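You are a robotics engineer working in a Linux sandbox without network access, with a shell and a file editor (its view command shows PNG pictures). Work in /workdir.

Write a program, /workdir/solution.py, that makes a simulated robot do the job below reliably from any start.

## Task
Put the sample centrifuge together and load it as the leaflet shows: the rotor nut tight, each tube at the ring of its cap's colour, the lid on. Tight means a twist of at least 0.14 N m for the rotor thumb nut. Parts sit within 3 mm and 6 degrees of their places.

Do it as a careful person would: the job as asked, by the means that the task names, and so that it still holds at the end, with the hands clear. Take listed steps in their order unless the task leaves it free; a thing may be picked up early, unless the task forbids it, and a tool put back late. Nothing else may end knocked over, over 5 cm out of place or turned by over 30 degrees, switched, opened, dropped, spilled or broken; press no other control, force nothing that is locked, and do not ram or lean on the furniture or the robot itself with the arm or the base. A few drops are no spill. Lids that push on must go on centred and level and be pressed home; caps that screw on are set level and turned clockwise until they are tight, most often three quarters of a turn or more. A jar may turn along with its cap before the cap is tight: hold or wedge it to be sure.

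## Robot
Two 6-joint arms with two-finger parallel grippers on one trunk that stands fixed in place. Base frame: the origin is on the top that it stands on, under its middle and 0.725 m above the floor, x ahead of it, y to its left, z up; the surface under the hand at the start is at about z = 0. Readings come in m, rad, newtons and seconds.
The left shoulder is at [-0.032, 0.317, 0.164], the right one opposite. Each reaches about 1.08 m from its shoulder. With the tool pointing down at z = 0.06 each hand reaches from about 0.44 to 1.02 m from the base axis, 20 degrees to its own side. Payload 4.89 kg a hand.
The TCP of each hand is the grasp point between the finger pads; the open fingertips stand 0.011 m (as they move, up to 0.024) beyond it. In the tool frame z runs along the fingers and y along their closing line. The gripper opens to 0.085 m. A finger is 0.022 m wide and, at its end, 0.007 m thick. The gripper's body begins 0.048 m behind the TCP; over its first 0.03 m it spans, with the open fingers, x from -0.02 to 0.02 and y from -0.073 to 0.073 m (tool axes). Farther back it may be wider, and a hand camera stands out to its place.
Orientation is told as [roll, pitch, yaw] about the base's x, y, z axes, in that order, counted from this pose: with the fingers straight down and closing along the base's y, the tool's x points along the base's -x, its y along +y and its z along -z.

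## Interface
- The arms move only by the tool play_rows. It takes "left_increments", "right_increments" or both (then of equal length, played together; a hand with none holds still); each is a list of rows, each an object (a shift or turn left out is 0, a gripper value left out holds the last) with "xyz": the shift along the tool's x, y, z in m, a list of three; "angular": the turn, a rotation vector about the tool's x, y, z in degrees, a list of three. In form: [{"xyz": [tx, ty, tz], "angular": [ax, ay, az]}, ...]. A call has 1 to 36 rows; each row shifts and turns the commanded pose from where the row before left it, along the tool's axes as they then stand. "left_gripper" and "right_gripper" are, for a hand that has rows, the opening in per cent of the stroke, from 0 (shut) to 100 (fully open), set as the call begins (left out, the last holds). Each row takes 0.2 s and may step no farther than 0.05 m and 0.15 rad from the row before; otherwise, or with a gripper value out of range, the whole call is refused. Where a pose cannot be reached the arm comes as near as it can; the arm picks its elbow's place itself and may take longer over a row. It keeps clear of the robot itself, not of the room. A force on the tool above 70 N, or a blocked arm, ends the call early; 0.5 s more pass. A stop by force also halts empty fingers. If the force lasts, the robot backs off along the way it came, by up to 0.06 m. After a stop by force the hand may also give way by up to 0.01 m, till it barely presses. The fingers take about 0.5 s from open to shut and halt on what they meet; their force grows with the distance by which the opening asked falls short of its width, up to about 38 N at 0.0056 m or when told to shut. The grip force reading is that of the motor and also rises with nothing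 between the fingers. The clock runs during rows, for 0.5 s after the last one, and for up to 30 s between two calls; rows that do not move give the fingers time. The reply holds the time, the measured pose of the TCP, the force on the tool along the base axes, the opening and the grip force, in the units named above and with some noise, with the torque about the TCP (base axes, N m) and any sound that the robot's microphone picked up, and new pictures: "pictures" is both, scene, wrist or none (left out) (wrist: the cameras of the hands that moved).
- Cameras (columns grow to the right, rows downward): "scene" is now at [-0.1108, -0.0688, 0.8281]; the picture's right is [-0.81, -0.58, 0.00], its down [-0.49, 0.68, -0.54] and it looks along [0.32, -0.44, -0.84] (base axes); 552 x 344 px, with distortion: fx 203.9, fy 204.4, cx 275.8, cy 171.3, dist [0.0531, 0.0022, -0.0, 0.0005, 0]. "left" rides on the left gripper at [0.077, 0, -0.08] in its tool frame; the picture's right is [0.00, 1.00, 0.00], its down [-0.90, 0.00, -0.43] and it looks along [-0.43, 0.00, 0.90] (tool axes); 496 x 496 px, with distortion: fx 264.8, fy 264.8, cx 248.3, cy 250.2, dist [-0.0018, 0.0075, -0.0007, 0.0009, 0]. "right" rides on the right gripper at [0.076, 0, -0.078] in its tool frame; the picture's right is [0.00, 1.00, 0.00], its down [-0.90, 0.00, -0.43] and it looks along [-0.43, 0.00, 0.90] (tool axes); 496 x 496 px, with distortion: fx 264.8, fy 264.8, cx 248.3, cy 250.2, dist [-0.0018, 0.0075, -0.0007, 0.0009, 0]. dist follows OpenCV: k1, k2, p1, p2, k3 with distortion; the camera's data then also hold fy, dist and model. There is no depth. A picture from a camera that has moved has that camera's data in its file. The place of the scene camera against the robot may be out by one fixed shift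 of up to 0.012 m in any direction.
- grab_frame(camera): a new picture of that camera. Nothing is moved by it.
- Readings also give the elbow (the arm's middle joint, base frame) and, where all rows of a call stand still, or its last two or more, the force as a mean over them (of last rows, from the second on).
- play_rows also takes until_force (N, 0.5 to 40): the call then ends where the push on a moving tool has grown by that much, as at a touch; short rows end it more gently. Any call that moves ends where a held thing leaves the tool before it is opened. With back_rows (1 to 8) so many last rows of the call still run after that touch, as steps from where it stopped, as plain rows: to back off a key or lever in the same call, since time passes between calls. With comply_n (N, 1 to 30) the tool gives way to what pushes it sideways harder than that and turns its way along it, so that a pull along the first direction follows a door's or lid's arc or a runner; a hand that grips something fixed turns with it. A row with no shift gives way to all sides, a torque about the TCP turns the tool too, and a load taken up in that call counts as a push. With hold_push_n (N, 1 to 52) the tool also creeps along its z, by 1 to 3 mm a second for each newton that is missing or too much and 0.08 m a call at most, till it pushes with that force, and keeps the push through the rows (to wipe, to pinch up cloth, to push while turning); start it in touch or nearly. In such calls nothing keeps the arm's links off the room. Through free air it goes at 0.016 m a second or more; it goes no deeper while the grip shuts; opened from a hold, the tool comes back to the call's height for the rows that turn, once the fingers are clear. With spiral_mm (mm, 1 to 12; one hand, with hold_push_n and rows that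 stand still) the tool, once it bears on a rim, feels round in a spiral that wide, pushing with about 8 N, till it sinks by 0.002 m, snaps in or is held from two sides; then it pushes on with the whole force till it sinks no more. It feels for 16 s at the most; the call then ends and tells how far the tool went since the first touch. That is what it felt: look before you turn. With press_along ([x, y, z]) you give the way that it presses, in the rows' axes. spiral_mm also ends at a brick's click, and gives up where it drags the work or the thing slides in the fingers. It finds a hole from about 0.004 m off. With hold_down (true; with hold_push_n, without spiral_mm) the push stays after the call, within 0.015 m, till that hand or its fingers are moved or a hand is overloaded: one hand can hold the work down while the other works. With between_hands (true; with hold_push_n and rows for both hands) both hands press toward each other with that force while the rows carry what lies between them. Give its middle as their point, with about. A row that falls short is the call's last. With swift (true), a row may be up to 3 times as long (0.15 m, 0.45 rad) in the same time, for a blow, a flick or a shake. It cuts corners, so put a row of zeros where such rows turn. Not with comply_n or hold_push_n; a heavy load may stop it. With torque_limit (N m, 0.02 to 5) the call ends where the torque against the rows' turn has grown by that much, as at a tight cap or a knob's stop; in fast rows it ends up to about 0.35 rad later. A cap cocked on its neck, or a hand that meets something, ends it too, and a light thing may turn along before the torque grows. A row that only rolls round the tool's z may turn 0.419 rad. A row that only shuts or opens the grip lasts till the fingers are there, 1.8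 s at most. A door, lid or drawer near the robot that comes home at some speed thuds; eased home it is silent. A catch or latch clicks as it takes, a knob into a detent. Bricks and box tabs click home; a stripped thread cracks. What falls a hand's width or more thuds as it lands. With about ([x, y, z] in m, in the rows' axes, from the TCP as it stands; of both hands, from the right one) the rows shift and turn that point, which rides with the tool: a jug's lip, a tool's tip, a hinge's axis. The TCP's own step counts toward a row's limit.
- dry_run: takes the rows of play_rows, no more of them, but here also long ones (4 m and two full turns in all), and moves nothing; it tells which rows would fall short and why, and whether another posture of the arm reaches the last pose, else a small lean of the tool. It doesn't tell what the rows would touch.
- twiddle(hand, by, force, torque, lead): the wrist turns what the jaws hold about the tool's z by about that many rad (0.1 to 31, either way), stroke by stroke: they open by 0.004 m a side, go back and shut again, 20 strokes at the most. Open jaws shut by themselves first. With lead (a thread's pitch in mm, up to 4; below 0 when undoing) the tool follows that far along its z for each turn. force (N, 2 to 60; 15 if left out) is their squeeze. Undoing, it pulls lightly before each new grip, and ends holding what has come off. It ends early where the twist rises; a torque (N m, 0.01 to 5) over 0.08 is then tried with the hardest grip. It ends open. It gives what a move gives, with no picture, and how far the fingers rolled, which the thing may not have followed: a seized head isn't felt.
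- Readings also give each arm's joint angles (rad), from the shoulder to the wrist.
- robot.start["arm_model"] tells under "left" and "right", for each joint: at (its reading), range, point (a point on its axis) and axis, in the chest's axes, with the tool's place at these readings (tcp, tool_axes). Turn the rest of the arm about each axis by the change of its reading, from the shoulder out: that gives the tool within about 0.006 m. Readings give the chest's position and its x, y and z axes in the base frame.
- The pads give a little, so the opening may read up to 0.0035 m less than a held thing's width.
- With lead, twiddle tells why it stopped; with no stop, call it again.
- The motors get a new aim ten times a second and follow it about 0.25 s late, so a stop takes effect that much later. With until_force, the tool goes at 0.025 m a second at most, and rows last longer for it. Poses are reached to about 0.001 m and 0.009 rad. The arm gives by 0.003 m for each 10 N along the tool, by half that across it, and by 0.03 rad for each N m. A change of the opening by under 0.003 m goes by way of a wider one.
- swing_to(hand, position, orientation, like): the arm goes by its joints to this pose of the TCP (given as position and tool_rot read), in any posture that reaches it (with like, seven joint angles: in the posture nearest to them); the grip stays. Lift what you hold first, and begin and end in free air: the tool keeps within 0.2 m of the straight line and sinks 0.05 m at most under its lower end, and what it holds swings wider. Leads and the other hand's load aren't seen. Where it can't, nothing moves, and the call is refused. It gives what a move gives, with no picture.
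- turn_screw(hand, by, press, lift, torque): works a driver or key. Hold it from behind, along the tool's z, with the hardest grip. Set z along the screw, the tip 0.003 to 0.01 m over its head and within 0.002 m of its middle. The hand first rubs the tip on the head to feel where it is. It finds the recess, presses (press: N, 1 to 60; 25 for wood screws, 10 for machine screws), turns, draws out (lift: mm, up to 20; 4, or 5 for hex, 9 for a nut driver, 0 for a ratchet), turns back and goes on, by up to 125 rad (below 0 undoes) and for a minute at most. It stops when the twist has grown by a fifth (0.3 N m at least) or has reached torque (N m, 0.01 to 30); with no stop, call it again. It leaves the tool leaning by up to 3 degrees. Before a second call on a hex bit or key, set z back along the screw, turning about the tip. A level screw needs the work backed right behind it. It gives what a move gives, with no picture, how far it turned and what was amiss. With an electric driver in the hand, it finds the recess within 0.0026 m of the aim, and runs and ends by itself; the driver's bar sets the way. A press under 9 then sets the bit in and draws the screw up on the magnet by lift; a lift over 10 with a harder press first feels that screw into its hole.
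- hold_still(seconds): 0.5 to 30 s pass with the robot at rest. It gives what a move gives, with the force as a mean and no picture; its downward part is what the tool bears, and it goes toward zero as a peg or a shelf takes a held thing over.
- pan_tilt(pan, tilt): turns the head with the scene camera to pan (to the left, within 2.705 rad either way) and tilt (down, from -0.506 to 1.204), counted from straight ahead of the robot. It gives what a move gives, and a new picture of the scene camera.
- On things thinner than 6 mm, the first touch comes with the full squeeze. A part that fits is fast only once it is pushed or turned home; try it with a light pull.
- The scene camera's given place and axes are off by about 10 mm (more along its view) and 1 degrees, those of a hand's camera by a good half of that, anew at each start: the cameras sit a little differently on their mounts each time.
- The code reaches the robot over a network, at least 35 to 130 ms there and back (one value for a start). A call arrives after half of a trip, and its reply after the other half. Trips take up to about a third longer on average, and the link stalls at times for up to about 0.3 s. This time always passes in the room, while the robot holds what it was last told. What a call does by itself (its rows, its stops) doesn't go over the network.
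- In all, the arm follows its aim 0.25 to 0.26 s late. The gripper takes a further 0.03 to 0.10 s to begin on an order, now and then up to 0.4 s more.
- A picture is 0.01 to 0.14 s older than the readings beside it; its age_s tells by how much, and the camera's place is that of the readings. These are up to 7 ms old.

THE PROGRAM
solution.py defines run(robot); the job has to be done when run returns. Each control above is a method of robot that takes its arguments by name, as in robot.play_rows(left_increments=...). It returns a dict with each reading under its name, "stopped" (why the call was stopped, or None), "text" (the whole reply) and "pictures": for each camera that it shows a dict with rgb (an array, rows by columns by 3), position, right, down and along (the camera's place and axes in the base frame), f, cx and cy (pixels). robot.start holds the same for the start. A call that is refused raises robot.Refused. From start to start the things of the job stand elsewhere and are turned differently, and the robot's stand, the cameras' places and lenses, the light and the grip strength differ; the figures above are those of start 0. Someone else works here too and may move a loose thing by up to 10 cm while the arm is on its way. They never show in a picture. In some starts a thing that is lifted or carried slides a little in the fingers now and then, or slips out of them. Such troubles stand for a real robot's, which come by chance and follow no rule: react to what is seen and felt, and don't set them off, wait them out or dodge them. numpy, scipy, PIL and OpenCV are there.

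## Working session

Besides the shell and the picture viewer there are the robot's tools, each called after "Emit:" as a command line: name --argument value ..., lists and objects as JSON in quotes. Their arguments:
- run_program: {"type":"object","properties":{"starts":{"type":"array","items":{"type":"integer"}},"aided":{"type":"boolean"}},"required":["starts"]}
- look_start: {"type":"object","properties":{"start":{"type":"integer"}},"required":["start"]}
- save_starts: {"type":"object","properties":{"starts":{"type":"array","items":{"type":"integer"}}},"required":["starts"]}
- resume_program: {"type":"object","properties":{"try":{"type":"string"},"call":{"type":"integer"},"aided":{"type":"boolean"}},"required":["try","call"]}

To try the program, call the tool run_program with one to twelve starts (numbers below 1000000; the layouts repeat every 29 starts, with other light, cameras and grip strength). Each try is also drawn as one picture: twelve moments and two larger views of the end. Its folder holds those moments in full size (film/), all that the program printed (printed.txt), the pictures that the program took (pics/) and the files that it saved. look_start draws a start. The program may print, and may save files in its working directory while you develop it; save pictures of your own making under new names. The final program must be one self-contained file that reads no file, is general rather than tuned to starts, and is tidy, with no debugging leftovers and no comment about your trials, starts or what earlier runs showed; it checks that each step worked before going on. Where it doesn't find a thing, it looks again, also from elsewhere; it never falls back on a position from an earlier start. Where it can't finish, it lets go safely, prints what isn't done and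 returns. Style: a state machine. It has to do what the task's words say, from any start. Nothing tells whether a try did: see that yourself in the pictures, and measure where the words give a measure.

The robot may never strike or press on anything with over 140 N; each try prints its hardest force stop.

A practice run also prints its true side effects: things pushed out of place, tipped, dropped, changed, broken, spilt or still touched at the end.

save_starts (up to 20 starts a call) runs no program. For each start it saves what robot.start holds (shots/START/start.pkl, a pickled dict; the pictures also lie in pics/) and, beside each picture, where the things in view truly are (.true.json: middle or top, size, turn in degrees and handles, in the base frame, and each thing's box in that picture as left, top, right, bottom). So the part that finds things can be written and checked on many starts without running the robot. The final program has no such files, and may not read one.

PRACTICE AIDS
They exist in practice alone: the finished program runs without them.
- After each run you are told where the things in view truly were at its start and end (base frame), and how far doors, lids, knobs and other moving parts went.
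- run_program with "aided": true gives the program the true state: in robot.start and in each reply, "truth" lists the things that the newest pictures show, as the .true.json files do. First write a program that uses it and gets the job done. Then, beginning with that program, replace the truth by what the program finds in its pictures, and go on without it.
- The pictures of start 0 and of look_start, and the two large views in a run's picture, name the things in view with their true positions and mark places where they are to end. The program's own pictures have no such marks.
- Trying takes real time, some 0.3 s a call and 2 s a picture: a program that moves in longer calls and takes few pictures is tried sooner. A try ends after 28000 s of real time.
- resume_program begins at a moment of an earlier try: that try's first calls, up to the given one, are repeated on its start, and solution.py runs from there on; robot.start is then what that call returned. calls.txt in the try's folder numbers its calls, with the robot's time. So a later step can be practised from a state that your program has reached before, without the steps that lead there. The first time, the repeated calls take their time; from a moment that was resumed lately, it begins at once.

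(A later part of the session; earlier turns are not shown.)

```bash
cd /workdir; L=runs/021_start2/log.txt; grep -E "mounts|wall" $L | head -3 | cut -c1-200; awk '/^CHOOSE \[rotor/,/#9[0-9] /' $L | cut -c1-250 | sed 's/stopped in row/STOP/; s/: the force on the tool changed.*//' | head -95
```

```text
  wall -0.5880000000000003 base [ 0.3314 -0.0488  0.    ] 0.0 [('rotor', '', 0.296, 0.195, 0.54)]
  mounts {'left': array([-0.0009,  0.0026,  0.0054, -0.01  ,  0.0002, -0.0034]), 'right': array([-0.0011,  0.0032, -0.0051, -0.0052, -0.0012, -0.001 ])}
  wall -0.586292746653146 base [ 0.3295 -0.0413 -0.003 ] 1.56874846100665 [('rotor', '', 0.296, 0.195, 0.54)]
CHOOSE [rotor] #39 t=275 cpu=104
  plan 1.8 left [0.2872 0.1963]  -0.52 0.0 True
APPROACH [rotor] #39 t=275 cpu=111
    #40 l 13 {'left_gripper': 63.529411764705884} p[0.2869 0.1946 0.0995] r[-0.002  0.005 -0.527] w0.0544 F[0.6, -1.1, 0.6] e[-0.3 -1.7  1. ] 
  fit rotor [0.2871 0.1964 0.    ] d [-0.   0.1  0. ] yaw -1.139 match 0.98 shown 0.92
GRIP [rotor] #40 t=291 cpu=112
    #41 l 15 {'until_force': 5} p[0.2865 0.1957 0.0354] r[-0.002  0.005 -0.527] w0.0544 F[-0.6, 0.5, -0.1] e[-0.8 -2.   1.9] 
    #42 l 4 {'left_gripper': 0.0} p[0.2866 0.1957 0.0357] r[ 0.     0.001 -0.525] w0.0338 F[1.7, 0.3, 0.6] e[-0.7 -2.   2.2] 
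    #43 l 6  p[0.2863 0.1955 0.1049] r[-0.002  0.001 -0.527] w0.0338 F[0.5, 0.0, -1.3] e[-0.8 -0.9  1.4] 
CARRY [rotor] #43 t=298 cpu=112
    #44 l 14  p[ 0.3287 -0.0441  0.2278] r[ 0.     0.004 -0.96 ] w0.0338 F[-0.1, 0.2, -1.8] e[-0.8 -2.9  2.1] 
  in_hand rotor d [-1.1 -1.6  0.4] turn [0.002 0.003 0.004] match 0.94
FIT [rotor] #44 t=301 cpu=112
    #45 l 5 {'until_force': 6} p[ 0.3299 -0.041   0.2082] r[ 0.     0.004 -0.96 ] w0.0338 F[0.4, -0.8, -1.4] e[-0.2 -1.7  2.1] 
    #46 l 2 {'until_force': 6} p[ 0.3301 -0.0402  0.2044] r[ 0.     0.004 -0.96 ] w0.0338 F[-0.3, -0.4, -0.5] e[-0.2 -2.2  2.3] 
    #47 l 2 {'until_force': 6} p[ 0.3303 -0.0394  0.2005] r[ 0.     0.004 -0.96 ] w0.0338 F[-1.3, 0.6, -2.2] e[-0.  -2.1  2.4] 
    #48 l 22 {'until_force': 7} p[ 0.3301 -0.0386  0.1393] r[-0.004  0.002 -0.96 ] w0.0338 F[-0.7, -2.6, -0.9] e[-0.2 -1.3  1.2] 
    #49 l 3 {'left_gripper': 54.11764705882352} p[ 0.3301 -0.0386  0.1393] r[-0.004  0.002 -0.96 ] w0.0458 F[0.0, 0.5, 0.3] e[-0.2 -1.3  1.2] 
    #50 l 6  p[ 0.3299 -0.0396  0.2161] r[-0.004  0.    -0.96 ] w0.0458 F[0.4, 0.1, 0.8] e[-0.2 -1.   1.8] 
CHECK [rotor] #50 t=313 cpu=112
    #51 l 2 {'left_gripper': 99.99999999999999} p[ 0.33   -0.0395  0.2161] r[-0.004  0.    -0.96 ] w0.0853 F[0.4, 0.0, 0.3] e[-0.1 -0.9  1.8] 
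  fit rotor [ 0.3298 -0.0409  0.1024] d [ 0.2  0.4 -0.6] yaw 1.564 match 0.96 shown 1.00
CHOOSE [washer] #51 t=314 cpu=112
  plan 0.38 right [0.0725 0.1933]  1.31 0.0 True
APPROACH [washer] #51 t=314 cpu=115
    #52 l 19  p[-0.1517  0.2083  0.6219] r[ 0.007 -0.002 -2.353] w0.0853 F[2.1, 0.6, 0.0] e[0.4 0.4 1.9] 
    #53 r 22 {'right_gripper': 60.588235294117645} p[0.0736 0.1942 0.0982] r[-0.004  0.002  1.306] w0.052 F[-0.2, 0.6, 0.6] e[ 1.1  0.9 -0.3] 
  fit washer [0.0721 0.1946 0.    ] d [0.6 0.3 0. ] yaw 0.000 match 1.00 shown 1.00
GRIP [washer] #53 t=328 cpu=117
    #54 r 16 {'until_force': 5} p[0.0722 0.1948 0.0249] r[-0.004  0.002  1.306] w0.052 F[-0.8, -1.0, 0.4] e[ 1.   0.8 -0.6] 
    #55 r 4 {'right_gripper': 0.0} p[0.0722 0.1947 0.0251] r[-0.004  0.     1.306] w0.0315 F[-1.1, -0.9, 0.8] e[ 1.   0.7 -0.4] 
    #56 r 6  p[0.0726 0.1954 0.0951] r[-0.004  0.     1.306] w0.0315 F[0.4, 0.1, 0.1] e[ 0.5  0.8 -0.4] 
CARRY [washer] #56 t=335 cpu=117
    #57 r 17  p[ 0.3302 -0.0407  0.2158] r[0.002 0.002 0.791] w0.0315 F[0.4, 0.4, -0.9] e[0.4 0.1 0.7] 
  in_hand washer d [0.2 0.9 0.4] turn [-0.001 -0.006 -0.   ] match 0.85
  fit rotor [ 0.3289 -0.0394  0.103 ] d [-0.8  1.5  0. ] yaw 1.562 match 0.84 shown 0.88
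  fit rotor [ 0.3289 -0.0394  0.103 ] d [-0.8  1.5  0. ] yaw 1.563 match 0.84 shown 0.88
  fit rotor [ 0.3289 -0.0394  0.103 ] d [-0.8  1.5  0. ] yaw 1.562 match 0.84 shown 0.88
FIT [washer] #57 t=339 cpu=118
    #58 r 5 {'until_force': 6} p[ 0.3305 -0.0396  0.1948] r[0.002 0.002 0.791] w0.0315 F[-1.0, 0.3, -1.2] e[ 0.6  0.1 -0.7] 
    #59 r 2 {'until_force': 6} p[ 0.3293 -0.0395  0.1909] r[0.002 0.002 0.791] w0.0315 F[-0.8, -0.2, -0.3] e[-0.   0.4 -0.6] 
    #60 r 2 {'until_force': 6} p[ 0.3304 -0.0395  0.1872] r[0.002 0.002 0.791] w0.0315 F[0.8, -0.1, -1.0] e[ 0.7  0.7 -0.3] 
    #61 r 2 {'until_force': 6} p[ 0.3292 -0.0405  0.1828] r[0.002 0.002 0.791] w0.0315 F[0.1, -0.6, -1.1] e[-0.  -0.  -0.7] 
    #62 r 12 {'until_force': 7} p[ 0.3306 -0.0398  0.1541] r[0.002 0.002 0.791] w0.0315 F[-0.9, -0.8, 0.2] e[0.9 0.2 0.6] STOP 12 (right hand)
    #63 r 3 {'right_gripper': 51.17647058823528} p[ 0.3306 -0.0398  0.1541] r[0.002 0.002 0.791] w0.0439 F[0.1, -0.2, -0.1] e[0. 0. 0.] 
    #64 r 5  p[ 0.3307 -0.0392  0.2289] r[0.002 0.002 0.791] w0.0439 F[0.3, -0.4, -0.2] e[ 0.1  0.6 -0.2] 
CHECK [washer] #64 t=351 cpu=118
    #65 r 2 {'right_gripper': 99.99999999999999} p[ 0.3308 -0.0392  0.2287] r[0.002 0.002 0.791] w0.0849 F[-0.1, 0.3, -0.7] e[ 0.2  0.6 -0.4] 
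  fit rotor [ 0.3288 -0.0393  0.103 ] d [-0.1  0.1  0. ] yaw 1.563 match 0.96 shown 1.00
  fit rotor [ 0.3288 -0.0393  0.103 ] d [-0.1  0.1  0. ] yaw 1.563 match 0.96 shown 1.00
  fit rotor [ 0.3288 -0.0393  0.103 ] d [-0.1  0.1  0. ] yaw 1.563 match 0.96 shown 1.00
  fit washer [ 0.3292 -0.0392  0.129 ] d [0.3 0.1 0. ] yaw 0.000 match 0.63 shown 1.00
CHOOSE [nut] #65 t=352 cpu=118
  plan 5.17 left [0.2119 0.3786]  -3.14 -0.35 True
APPROACH [nut] #65 t=352 cpu=118
    #66 l 36 {'left_gripper': 61.17647058823529} p[0.2503 0.3348 0.2793] r[ 0.    -0.286  2.126] w0.0525 F[-0.3, -0.2, -0.1] e[-1.7  1.5  0.8] 
    #67 l 13 {'left_gripper': 61.17647058823529} p[0.2363 0.3795 0.0987] r[-0.002 -0.353 -3.138] w0.0525 F[0.7, -0.4, -0.2] e[-0.3  0.9  1.6] 
  fit nut [0.2142 0.3786 0.    ] d [ 0.3 -0.1  0. ] yaw 0.000 match 0.62 shown 1.00
GRIP [nut] #67 t=364 cpu=119
    #68 l 16 {'until_force': 5} p[0.2134 0.3792 0.0284] r[-0.002 -0.353 -3.138] w0.0525 F[1.0, 0.1, 0.5] e[-0.5  1.3  0.6] 
    #69 l 4 {'left_gripper': 0.0} p[0.2134 0.3792 0.0285] r[-0.002 -0.353 -3.138] w0.031 F[0.2, -0.8, 1.0] e[-0.5  1.3  0.7] 
    #70 l 6  p[0.2137 0.3796 0.0986] r[-0.002 -0.353 -3.138] w0.031 F[0.2, 0.0, -0.2] e[0.1 1.  0.8] 
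CARRY [nut] #70 t=371 cpu=119
    #71 r 6  p[ 0.2718 -0.2065  0.3594] r[ 0.002 -0.003  0.791] w0.0849 F[0.8, 0.7, 0.3] e[-0.3  1.4 -0.6] 
    #72 l 36  p[ 0.3297 -0.038   0.2192] r[-0.007 -0.352 -0.782] w0.031 F[-0.2, 0.7, 0.1] e[0.3 1.8 0.7] 
    #73 l 2  p[ 0.33   -0.0379  0.2189] r[-0.007 -0.352 -0.782] w0.031 F[0.2, 0.0, -1.2] e[0.6 1.9 0.4] 
  in_hand nut d [-5.2 -1.1  6.4] turn [-0.015  0.005  0.005] match 0.71
  fit rotor [ 0.3296 -0.0406  0.103 ] d [ 0.7 -1.4  0. ] yaw 1.564 match 0.88 shown 1.00
  fit rotor [ 0.3296 -0.0406  0.103 ] d [ 0.7 -1.4  0. ] yaw 1.564 match 0.89 shown 1.00
  fit rotor [ 0.3296 -0.0406  0.103 ] d [ 0.7 -1.4  0. ] yaw 1.564 match 0.90 shown 1.00
FIT [nut] #73 t=382 cpu=121
    #74 l 5 {'until_force': 6} p[ 0.3271 -0.0334  0.2041] r[ 0.    -0.36  -0.784] w0.031 F[-0.8, 0.0, 0.8] e[1.3 1.8 1.4] 
    #75 l 2 {'until_force': 6} p[ 0.3259 -0.0347  0.1996] r[ 0.    -0.36  -0.784] w0.031 F[-0.3, 0.4, -0.4] e[1.2 2.  0.9] 
    #76 l 2 {'until_force': 6} p[ 0.326  -0.0348  0.1955] r[ 0.    -0.36  -0.784] w0.031 F[0.3, 0.1, -0.4] e[1.4 2.3 0.8] 
    #77 l 2 {'until_force': 6} p[ 0.3258 -0.0354  0.1921] r[ 0.    -0.358 -0.783] w0.031 F[-1.2, 0.0, 0.0] e[1.5 2.  1.4] 
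    #78 l 6 {'until_force': 7} p[ 0.3258 -0.0355  0.1826] r[-0.003 -0.363 -0.783] w0.031 F[0.8, -0.7, 0.4] e[1.5 1.9 4.9] STOP 6 (left hand)
    #79 l 3 {'left_gripper': 51.76470588235293} p[ 0.3258 -0.0355  0.1826] r[-0.003 -0.363 -0.783] w0.0445 F[-0.6, 0.1, -1.2] e[0. 0. 0.] 
    #80 l 5  p[ 0.3254 -0.0351  0.2572] r[-0.003 -0.363 -0.783] w0.0445 F[-0.6, -1.1, -0.3] e[-0.4  0.4 -0.4] 
TIGHTEN [nut] #80 t=392 cpu=121
    #81 l 7 {'left_gripper': 61.17647058823529} p[ 0.3295 -0.0401  0.2388] r[ 0.002 -0.004 -0.784] w0.0525 F[0.1, -0.2, 0.1] e[-0.1  0.5 -0.2] 
  fit rotor [ 0.3295 -0.0406  0.103 ] d [-0.  0.  0.] yaw 1.564 match 0.93 shown 1.00
  fit rotor [ 0.3295 -0.0406  0.103 ] d [-0.  0.  0.] yaw 1.564 match 0.93 shown 1.00
  fit rotor [ 0.3295 -0.0406  0.103 ] d [-0.  0.  0.] yaw 1.564 match 0.93 shown 1.00
    #82 l 8 {'until_force': 6} p[ 0.3296 -0.0409  0.2051] r[ 0.002 -0.004 -0.784] w0.0525 F[-1.3, 0.1, 0.2] e[ 0.1 -0.3 -0.9] 
    #83 l 8 {'until_force': 6} p[ 0.3299 -0.0402  0.1689] r[ 0.002 -0.004 -0.784] w0.0525 F[-0.4, 0.0, 0.7] e[ 0.4  0.4 -0.1] 
    #84 l 0 {'hand': 'left', 'by': 25, 'force': 15, 'torque': 0.3, 'lead': 1.25} p[ 0.33   -0.0398  0.1686] r[ 0.    -0.009 -1.555] w0.014 F[-0.2, -0.4, -0.1] e[ 0.5  0.8 -0.4] fingers rolled: 6.754 | strokes: 9 | stopped: it turns too hard, or the s
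    #85 l 1 {'until_force': 6} p[ 0.3299 -0.04    0.1684] r[ 0.     0.    -1.555] w0.014 F[0.8, -0.3, -0.5] e[-0.1 -0.2 -0.6] 
    #86 l 0 {'hand': 'left', 'by': 25, 'force': 15, 'torque': 0.3, 'lead': 1.25} p[ 0.3298 -0.04    0.1689] r[ 0.     0.005 -2.435] w0.014 F[-0.1, -0.4, -0.2] e[-0.2 -0.2 -0.1] fingers rolled: 10.315 | strokes: 10
    #87 l 1 {'until_force': 6} p[ 0.3297 -0.04    0.1689] r[ 0.     0.005 -2.435] w0.014 F[-0.9, 0.4, -0.4] e[-0.1  0.  -0.1] 
    #88 l 0 {'hand': 'left', 'by': 25, 'force': 15, 'torque': 0.3, 'lead': 1.25} p[ 0.3299 -0.0398  0.1691] r[ 0.005 -0.011  2.817] w0.014 F[-0.2, 1.0, -0.3] e[0.1 0.2 0.1] fingers rolled: 16.755 | strokes: 6
    #89 l 1 {'until_force': 6} p[ 0.3303 -0.0401  0.1692] r[-0.004  0.002  2.817] w0.014 F[-0.4, -0.9, -0.1] e[ 0.4 -0.3  0.2] 
    #90 l 0 {'hand': 'left', 'by': 25, 'force': 15, 'torque': 0.3, 'lead': 1.25} p[ 0.3298 -0.0398  0.1686] r[ 0.     0.002 -1.566] w0.014 F[-0.7, -1.3, 0.6] e[-0.1  0.  -0.4] fingers rolled: 3.822 | strokes: 5 | stopped: it turns too hard, or the st
```

```bash
cd /workdir; ls; wc -l src/*.py; cat mk.sh; ls runs | tail -30; ls dev
```

```text
dev
m.png
m2.png
mk.sh
montage.py
pics
runs
shots
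solution.py
src
start0
   26 src/a_head.py
  177 src/b_arm.py
  117 src/c_view.py
  132 src/ca_parts.py
   67 src/cb_fit.py
  230 src/cc_find.py
  338 src/d_room.py
  190 src/f_scout.py
  156 src/g_plan.py
  413 src/h_job.py
 1846 total
#!/bin/bash
cd /workdir; cat $(LC_ALL=C ls src/*.py) "$@" > solution.py
009_start1
009_start11
009_start13
009_start19
009_start20
009_start21
009_start22
009_start23
009_start3
009_start4
009_start5
009_start9
010_start1
011_start1
012_start23
012_start4
012_start9
013_start2
014_start2
015_start2
016_start2
017_start2
018_start2
019_start3
020_start2
020_start9
021_start2
021_start22
021_start23
021_start3
det.pkl
e1.py
ed.py
fit0.py
h.py
lib.py
load.py
log.py
m1.py
m2.py
m3.py
m4.py
m5.py
m6.py
m7.py
m8.py
m_left2.npy
m_right2.npy
mounts.pkl
mounts2.pkl
p1.py
t1.py
t10.py
t11.py
t12.py
t13.py
t14.py
t15.py
t16.py
t17.py
t18.py
t19.py
t2.py
t20.py
t3.py
t4.py
t5.py
t6.py
t7.py
t8.py
t9.py
table.py
truth.py
view.py
```

```bash
cd /workdir; cat src/a_head.py src/b_arm.py src/c_view.py src/ca_parts.py
```

```text
"""Assemble and load the sample centrifuge with two arms.

The leaflet's order is rotor, clamp washer, thumb nut, six buckets, six tubes, lid.
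A state machine (class Job) takes each part through find, grip, carry, fit and check.
All places come from the hand cameras, whose mounts are calibrated on the rotor first.
Lengths are in metres, angles in radians.
"""
import functools
import heapq
import itertools
import math
from collections import Counter
from dataclasses import dataclass, field
from enum import Enum, auto
from typing import NamedTuple

import cv2
import numpy as np
from scipy.ndimage import maximum_filter
from scipy.optimize import least_squares, linear_sum_assignment
from scipy.spatial.transform import Rotation

HANDS = ("left", "right")
UP = np.array([0.0, 0.0, 1.0])
NO_BALLS = np.empty((0, 4))


# ---------------------------------------------------------------- poses and arms

STROKE = 0.085
TIP = 0.0235                                    # fingertips beyond the TCP, when half shut or less
PAD = 0.011                                     # half the width of a finger
LENS = np.array([0.077, 0.0, -0.08])            # hand camera in the tool frame


class Pose(NamedTuple):
    """A tool pose with a level closing line; a positive pitch brings the camera on top."""
    p: np.ndarray
    yaw: float = 0.0
    pitch: float = 0.0

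    @property
    def axes(self):
        cy, sy = math.cos(self.yaw), math.sin(self.yaw)
        cp, sp = math.cos(self.pitch), math.sin(self.pitch)
        return np.array([[-cy * cp, -sy, -cy * sp], [-sy * cp, cy, -sy * sp], [sp, 0.0, -cp]])

    def shifted(self, by):
        return self._replace(p=self.p + by)

    def at_height(self, z):
        return self._replace(p=point(self.p, z))


def point(xy, z):
    return np.array([xy[0], xy[1], z], float)


def heading(angle):
    return np.array([math.cos(angle), math.sin(angle), 0.0])


def bearing(vector):
    return math.atan2(vector[1], vector[0])


def wrap(angle, period=2 * math.pi):
    return (angle + period / 2) % period - period / 2


def apart(a, b):
    """Level distance between two points."""
    return math.hypot(a[0] - b[0], a[1] - b[1])


def ramp(value, low, high):
    """0 at low and 1 at high, with a straight line between."""
    return float(np.clip((value - low) / (high - low), 0, 1))


def chain(start, end, radius, count):
    """Balls (x, y, z, radius) strung along a line."""
    balls = np.empty((count, 4))
    balls[:, :3] = start + np.linspace(0, 1, count)[:, None] * np.subtract(end, start)
    balls[:, 3] = radius
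    return balls


def ball_gap(a, b):
    """The smallest gap between two sets of balls."""
    distance = np.linalg.norm(a[:, None, :3] - b[None, :, :3], axis=2)
    return float((distance - a[:, None, 3] - b[None, :, 3]).min())


def hidden(eye, points, balls):
    """Which points lie behind one of the balls, as seen from the eye."""
    rays = points - eye
    length = np.linalg.norm(rays, axis=1, keepdims=True)
    centres = balls[:, :3] - eye
    ahead = (rays / length) @ centres.T
    along = np.clip(ahead, 0, length)
    return ((centres ** 2).sum(1) - 2 * along * ahead + along ** 2 < balls[:, 3] ** 2).any(axis=1)


def placed(balls, pose):
    """Balls given in the tool frame, in the base frame."""
    return np.column_stack([balls[:, :3] @ pose.axes.T + pose.p, balls[:, 3]])


class Body(NamedTuple):
    """An arm in one pose, as balls."""
    shoulder: np.ndarray
    links: np.ndarray
    hand: np.ndarray
    fingers: np.ndarray
    roll: float
    aside: np.ndarray           # the way that the shoulder housing points

    @property
    def balls(self):
        return np.vstack(self[:4])


class Arm:
    """Inverse kinematics of one arm in its elbow-up posture. The two arms mirror each other."""
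    SHOULDER_Z, UPPER, FORE, OFFSET, WRIST, TOOL = 0.164, 0.425, 0.392, 0.134, 0.1, 0.242
    HAND = np.array([[0, 0, -0.115, 0.042], [0, 0, -0.155, 0.042], [0, 0, -0.2, 0.042],
                     [0.082, 0, -0.097, 0.027], [0.055, 0, -0.12, 0.018], [-0.04, 0, -0.095, 0.021],
                     [0, 0, -0.07, 0.024], [0, 0.04, -0.068, 0.023], [0, -0.04, -0.068, 0.023]])

    def __init__(self, name, model):
        self.side = 1.0 if name == "right" else -1.0
        self.foot = point(model["point"][0], 0.0)
        self.column = chain(self.foot + 0.03 * UP, self.foot + 0.183 * UP, 0.062, 4)

    def azimuth(self, pose):
        """Bearing and distance of the wrist from the arm's own axis."""
        wrist = pose.p - self.TOOL * pose.axes[:, 2] - self.foot
        return bearing(wrist), math.hypot(wrist[0], wrist[1])

    def body(self, pose, opening=STROKE):
        """The arm's balls in this pose, or None if the joints do not allow it."""
        axes = pose.axes
        along = axes[:, 2]
        wrist = pose.p - self.TOOL * along
        direction, radius = self.azimuth(pose)
        if radius < self.OFFSET + 0.015:
            return None
        ahead = heading(direction - self.side * math.asin(self.OFFSET / radius))
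        aside = self.side * np.array([-ahead[1], ahead[0], 0.0])
        pitching = math.hypot(along @ ahead, along[2])
        if pitching < 0.35 or along[2] > 0.05:
            return None
        stub = (-along[2] * ahead + (along @ ahead) * UP) / pitching
        hub = self.foot + self.SHOULDER_Z * UP
        knuckle = wrist - self.WRIST * stub
        out, up = (knuckle - hub) @ ahead, knuckle[2] - self.SHOULDER_Z
        span = math.hypot(out, up)
        if not 0.159 < span < 0.795:
            return None
        fold = math.acos((self.UPPER ** 2 + span ** 2 - self.FORE ** 2) / (2 * self.UPPER * span))
        lean = math.atan2(out, up) - fold
        roll = math.atan2(stub @ axes[:, 1], -stub @ axes[:, 0])
        if lean < -1.55 or abs(roll) > 2.9:
            return None
        elbow = hub + self.UPPER * (math.sin(lean) * ahead + math.cos(lean) * UP)
        shoulder = np.vstack([chain(hub + 0.04 * aside, hub + 0.158 * aside, 0.061, 4),
                              chain(hub + 0.138 * aside, elbow + 0.138 * aside, 0.052, 10)])
        links = np.vstack([chain(elbow + 0.02 * aside, elbow + 0.15 * aside, 0.07, 4),
                           chain(elbow + 0.007 * aside, knuckle - 0.127 * aside, 0.041, 10),
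                           chain(knuckle - 0.147 * aside, knuckle, 0.042, 4),
                           chain(knuckle, wrist + 0.01 * stub, 0.043, 3),
                           chain(wrist, wrist - 0.025 * along, 0.043, 2)])
        half = opening / 2
        finger = np.array([[0, half + 0.003, TIP - 0.008, 0.01], [0, half + 0.005, 0, 0.012],
                           [0, half + 0.01, -0.02, 0.015], [0, half + 0.013, -0.042, 0.02]])
        fingers = np.vstack([finger, finger * [1, -1, 1, 1]])
        return Body(shoulder, links, placed(self.HAND, pose), placed(fingers, pose), roll, aside)

    def self_gap(self, body, load):
        """Gap between the wrist, hand or load and this arm's own column and upper arm."""
        outer = np.vstack([body.links[-5:], body.hand, body.fingers, load])
        return ball_gap(outer, np.vstack([self.column, body.shoulder]))

    def sweep(self, start, end, step):
        """Poses from start to end that swing round the arm's axis instead of cutting across it."""
        ends = []
        for pose in (start, end):
            direction, radius = self.azimuth(pose)
            direction = wrap(direction)
            plane = direction - self.side * math.asin(min(1.0, self.OFFSET / radius))
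            yaw = plane + wrap(pose.yaw - plane)
            ends.append(np.array([direction, radius, pose.p[2], yaw, pose.pitch]))
        change = np.abs(ends[1] - ends[0])
        length = math.hypot(change[0] * max(ends[0][1], ends[1][1]), *change[1:3])
        count = math.ceil(max((length + self.TOOL * (change[4] + change[3] * abs(end.pitch))) / step,
                              math.hypot(*change[3:]) / (3.2 * step), 1))
        poses = []
        for direction, radius, z, yaw, pitch in np.linspace(*ends, count + 1)[1:]:
            tool = self.TOOL * Pose(UP, yaw, pitch).axes[:, 2]
            poses.append(Pose(point(self.foot + radius * heading(direction) + tool, z), yaw, pitch))
        return poses


# ---------------------------------------------------------------- pictures

class View:
    """A picture and its camera. mount is the camera's shift and turn from its given place."""

    def __init__(self, picture, mount=None, tool=None, opening=STROKE, hand=None, screens=NO_BALLS):
        self.picture, self.tool, self.opening, self.hand, self.screens = picture, tool, opening, hand, screens
        u, _, vt = np.linalg.svd(np.column_stack([picture[k] for k in ("right", "down", "along")]))
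        self.given = u @ vt
        self.rgb = self.balanced(np.asarray(picture["rgb"], np.float32))
        self.tones = cv2.GaussianBlur(np.sqrt(self.rgb + 0.05), (0, 0), 0.7)
        self.remount(np.zeros(6) if mount is None else mount)

    @staticmethod
    def balanced(rgb):
        """The picture without its colour cast, the plain grey of the bench being about 1."""
        pixels = rgb[::4, ::4].reshape(-1, 3)
        high, low = pixels.max(1), pixels.min(1)
        grey = pixels[(high > 50) & (high < 250) & (low > 0.68 * high)]
        if len(grey) < 100:
            return rgb / 128
        level = grey.mean(1, keepdims=True)
        return (rgb / (np.median(grey / level, axis=0) * np.median(level))).astype(np.float32)

    def camera(self, mount):
        return (self.picture["position"] + self.given @ mount[:3],
                self.given @ Rotation.from_rotvec(mount[3:]).as_matrix())

    def remount(self, mount):
        self.mount = mount
        self.eye, self.axes = self.camera(mount)
        self.open_to_view = self.without_gripper()

    def without_gripper(self):
        """Mask of the pixels that the hand's own fingers leave free."""
        mask = np.ones(self.rgb.shape[:2], np.uint8)
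        mask[:4] = 0
        if self.tool is not None:
            origin, axes = self.tool
            half = self.opening / 2
            tip = TIP - 0.0125 * max(0.0, (self.opening - 0.03) / 0.055) ** 2
            pad = [(0.0115, half - 0.0005, tip + 0.001), (0.0115, half + 0.009, tip + 0.001),
                   (0.0115, half - 0.0005, tip - 0.04), (0.014, half + 0.024, tip - 0.04)]
            knuckle = [(0.02, half - 0.002, tip - 0.042), (0.02, half + 0.028, tip - 0.042),
                       (0.02, 0.0, -0.06), (0.02, 0.08, -0.06)]
            palm = [(0.02, 0.0, -0.046), (0.02, 0.03, -0.046), (0.03, 0.0, -0.09), (0.03, 0.05, -0.09)]
            for part, side in itertools.product((pad, knuckle, palm), (1, -1)):
                corners = np.vstack([np.multiply(part, (x, side, 1)) for x in (1, -1)])
                pixels = self.project(corners @ axes.T + origin).astype(np.int32)
                cv2.fillConvexPoly(mask, cv2.convexHull(pixels), 0)
        return cv2.erode(mask, np.ones((5, 5), np.uint8), borderValue=0)

    def project(self, points, camera=None):
        """Pixels (column, row) of points of the base frame."""
        eye, axes = camera or (self.eye, self.axes)
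        local = (points - eye) @ axes
        depth = np.maximum(local[..., 2], 0.2 * np.hypot(local[..., 0], local[..., 1]) + 1e-6)
        x, y = local[..., 0] / depth, local[..., 1] / depth
        picture = self.picture
        k1, k2, p1, p2, k3 = picture.get("dist", np.zeros(5))
        r2 = np.minimum(x * x + y * y, 4.0)
        gain = 1 + r2 * (k1 + r2 * (k2 + r2 * k3))
        column = picture["f"] * (x * gain + 2 * p1 * x * y + p2 * (r2 + 2 * x * x))
        row = picture.get("fy", picture["f"]) * (y * gain + p1 * (r2 + 2 * y * y) + 2 * p2 * x * y)
        return np.stack([column + picture["cx"], row + picture["cy"]], axis=-1)

    def ground(self, pixel, z):
        """The point at height z that a pixel shows, neglecting the slight distortion."""
        picture = self.picture
        ray = self.axes @ [(pixel[0] - picture["cx"]) / picture["f"],
                           (pixel[1] - picture["cy"]) / picture["f"], 1.0]
        return self.eye + ray * (z - self.eye[2]) / min(ray[2], -1e-3)

    def free(self, pixels):
        """Whether these pixels lie in the picture and clear of the fingers."""
        rows, columns = self.open_to_view.shape
        column = np.clip(np.rint(pixels[..., 0]), 0, columns - 1).astype(int)
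        row = np.clip(np.rint(pixels[..., 1]), 0, rows - 1).astype(int)
        return self.open_to_view[row, column] > 0

    def shows(self, points):
        """Whether all of these points are in view, with no part of the robot before them."""
        return self.free(self.project(points)).all() and not hidden(self.eye, points, self.screens).any()

    def roughness(self, points):
        """The strength of the picture's edges at a two-dimensional array of points."""
        pixels = self.project(points).astype(np.float32)
        left, right, above, below = (cv2.remap(self.tones, pixels + np.float32(step), None, cv2.INTER_LINEAR)
                                     for step in ((-1.5, 0), (1.5, 0), (0, -1.5), (0, 1.5)))
        return np.sqrt(((right - left) ** 2 + (below - above) ** 2).sum(-1))

    def colours(self, points):
        """Colours at a two-dimensional array of points, and whether each is in view."""
        pixels = self.project(points).astype(np.float32)
        return cv2.remap(self.rgb, pixels[..., 0], pixels[..., 1], cv2.INTER_LINEAR), self.free(pixels)


def grid(xs, ys, z):
    x, y = np.meshgrid(xs, ys, indexing="ij")
    return np.stack([x, y, np.full_like(x, z)], axis=-1)


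def side_wall(views):
    """y of the wall at the bench's right end: where long runs of the wall's blue begin."""
    ys = np.arange(-0.3, -1.5, -0.004)
    points = grid(np.arange(-0.04, 0.58, 0.008), ys, 0.0)
    starts = []
    for view in views:
        rgb, seen = view.colours(points)
        blue = seen & (rgb[..., 0] < 0.4 * rgb[..., 2]) & (rgb[..., 2] > 0.12)
        long_run = np.lib.stride_tricks.sliding_window_view(blue, 14, axis=1).all(axis=2)
        found = ys[long_run.argmax(axis=1)[long_run.any(axis=1)]]
        if len(found) >= 8:
            starts.append(np.sort(found)[-6])
    return max(starts, default=None)



# ---------------------------------------------------------------- the parts

TOP, NEAR, FAR = 0, 1, -1       # a circle shows all round, or only on its side toward or away from the camera
RING_PITCH = 0.047              # distance of the rotor's rings from its axis
RING_ANGLES = np.radians([90, 270, 30, 210, 150, 330])      # from the slot, in opposite pairs
COLOURS = ("red", "yellow", "blue")
ROTOR_TOP = 0.111               # z of the rings, once the rotor is on
NUT_TIGHT = 0.138               # z of the nut's underside, once it is screwed down
BENCH = (-0.07, 0.64)           # the range of x in which parts can lie
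HUES = {"red": (0.0, 0.25), "yellow": (0.85, 0.3), "green": (2.3, 0.35), "blue": (3.9, 0.3)}


@dataclass(frozen=True, eq=False)
class Kind:
    """A sort of part. Heights count from its underside."""
    name: str
    count: int
    radius: float
    height: float
    marks: tuple                # circles to find it by: radius, height, weight
    circles: tuple              # edges to measure it by: radius, height, side
    width: float = 0.0          # between the fingers
    hold: float = 0.0           # height of the middle of the grip
    bite: float = 0.0           # how far the fingertips reach past that
    floor: float = -1.0         # height of what the fingertips must stay above
    stands: float = 0.0         # z of the underside at the start
    enters: float = 0.0         # z of the underside where it first meets its seat
    sits: float = 0.0           # z of the underside when it is home


BASE = Kind("base", 1, 0.089, 0.103,
            marks=((0.0787, 0.1024, 0.35), (0.0838, 0.1024, 0.35), (0.0199, 0.049, 0.3)),
            circles=((0.0787, 0.1024, TOP), (0.0838, 0.1024, TOP), (0.0199, 0.049, TOP)))
ROTOR = Kind("rotor", 1, 0.066, 0.026,
             marks=((0.066, 0.005, 1.0),),
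             circles=((0.066, 0.0075, FAR), (0.0662, 0.0007, NEAR)),
             width=0.034, hold=0.018, bite=0.0085, floor=0.008, enters=0.154, sits=0.103)
WASHER = Kind("washer", 1, 0.016, 0.009,
              marks=((0.0158, 0.009, 0.55), (0.0044, 0.009, 0.45)),
              circles=((0.0158, 0.009, TOP), (0.0044, 0.009, TOP), (0.0158, 0.0, NEAR)),
              width=0.0315, hold=0.005, bite=0.004, floor=0.0, enters=0.154, sits=0.129)
NUT = Kind("nut", 1, 0.016, 0.016,
           marks=((0.0158, 0.016, 0.55), (0.0044, 0.016, 0.45)),
           circles=((0.0158, 0.016, TOP), (0.0044, 0.016, TOP), (0.0158, 0.0, NEAR)),
           width=0.032, hold=0.009, bite=0.007, floor=0.0, enters=0.154, sits=0.146)
BUCKET = Kind("bucket", 6, 0.0142, 0.063,
              marks=((0.0142, 0.063, 0.5), (0.0095, 0.063, 0.5)),
              circles=((0.0142, 0.063, TOP), (0.0097, 0.063, TOP), (0.0105, 0.001, NEAR)),
              width=0.028, hold=0.058, bite=0.009, enters=0.111, sits=0.0575)
TUBE = Kind("tube", 6, 0.01, 0.1,
            marks=((0.01, 0.1, 1.0),),
            circles=((0.01, 0.1, TOP), (0.01, 0.084, NEAR)),
            width=0.0204, hold=0.092, bite=0.012, stands=0.006, enters=0.1205, sits=0.062)
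LID = Kind("lid", 1, 0.089, 0.1,
           marks=((0.0865, 0.004, 0.4), (0.0875, 0.073, 0.25), (0.0134, 0.1, 0.35)),
           circles=((0.0885, 0.0, NEAR), (0.0885, 0.007, NEAR), (0.0845, 0.0, FAR), (0.0845, 0.007, FAR),
                    (0.0134, 0.1, FAR)),
           width=0.028, hold=0.088, bite=0.011, floor=0.074, enters=0.103, sits=0.095)
KINDS = (BASE, ROTOR, WASHER, NUT, BUCKET, TUBE, LID)


class Place(NamedTuple):
    """Where a part is: the middle of its underside, and its axes as columns."""
    origin: np.ndarray
    axes: np.ndarray

    @classmethod
    def upright(cls, xy, z, yaw=0.0):
        return cls(point(xy, z), Rotation.from_rotvec(yaw * UP).as_matrix())

    @property
    def yaw(self):
        return bearing(self.axes[:, 0])

    def at(self, local):
        """Points of the part in the frame that the place is given in."""
        return np.asarray(local) @ self.axes.T + self.origin

    def within(self, frame):
        return Place((self.origin - frame.origin) @ frame.axes, frame.axes.T @ self.axes)

    def carried_by(self, frame):
        return Place(frame.at(self.origin), frame.axes @ self.axes)

    def changed(self, change, pivot=0.0):
        """Shifted along its own axes, and turned about them at the height of the pivot."""
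        axes = self.axes @ Rotation.from_rotvec(change[3:]).as_matrix()
        return Place(self.at(change[:3] + pivot * UP) - pivot * axes[:, 2], axes)


def ring_middles():
    return np.array([point(RING_PITCH * heading(angle), 0.008) for angle in RING_ANGLES])


def circle(radius, z, count=24):
    angles = (np.arange(count) + 0.5) * 2 * math.pi / count
    return np.column_stack([radius * np.cos(angles), radius * np.sin(angles), np.full(count, z)])


def outline(kind, eye):
    """Points and tangents of a part's edges, as they show to an eye given in the part's frame."""
    points, tangents = [], []
    for radius, z, side in kind.circles:
        outward = circle(1.0, 0.0, 60 if radius > 0.05 else 28 if radius > 0.006 else 12)
        rim = radius * outward + z * UP
        facing = ((eye - rim) * outward).sum(1) / np.linalg.norm(eye - rim, axis=1)
        shown = {TOP: facing < 2, NEAR: facing > 0.1, FAR: facing < 0.0}[side]
        points.append(rim[shown])
        tangents.append(np.cross(UP, outward[shown]))
    if kind is ROTOR:
        points += [middle + circle(0.018, 0.0) for middle in ring_middles()]
        tangents += [np.cross(UP, circle(1.0, 0.0))] * len(RING_ANGLES)
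    if kind is BASE:
        for quarter, (tang, length) in enumerate([(0.0086, 0.003), (0.0055, 0.0062)] * 2):
            out, along = heading(quarter * math.pi / 2), heading((quarter + 1) * math.pi / 2)
            points += [tang * out + step * along + 0.127 * UP for step in np.linspace(-length, length, 8)]
            points += [0.095 * out + side * step * along + 0.047 * UP
                       for step in np.linspace(0.068, 0.086, 5) for side in (1, -1)]
            tangents += [along] * 18
    return np.vstack(points), np.vstack(tangents)


def balls_of(kind, place):
    """Balls that hold a part."""
    size = min(kind.radius + 0.002, 0.022)
    rim = circle(max(kind.radius - size, 0.0), 0.0, 12 if kind.radius > size else 1)
    end = min(size, kind.height / 2) if kind.radius > size else 0.4 * min(size, kind.height)
    levels = np.linspace(end, kind.height - end, math.ceil(kind.height / (1.5 * size)))
    middles = place.at(np.vstack([rim + level * UP for level in levels]))
    return np.column_stack([middles, np.full(len(middles), size)])
```

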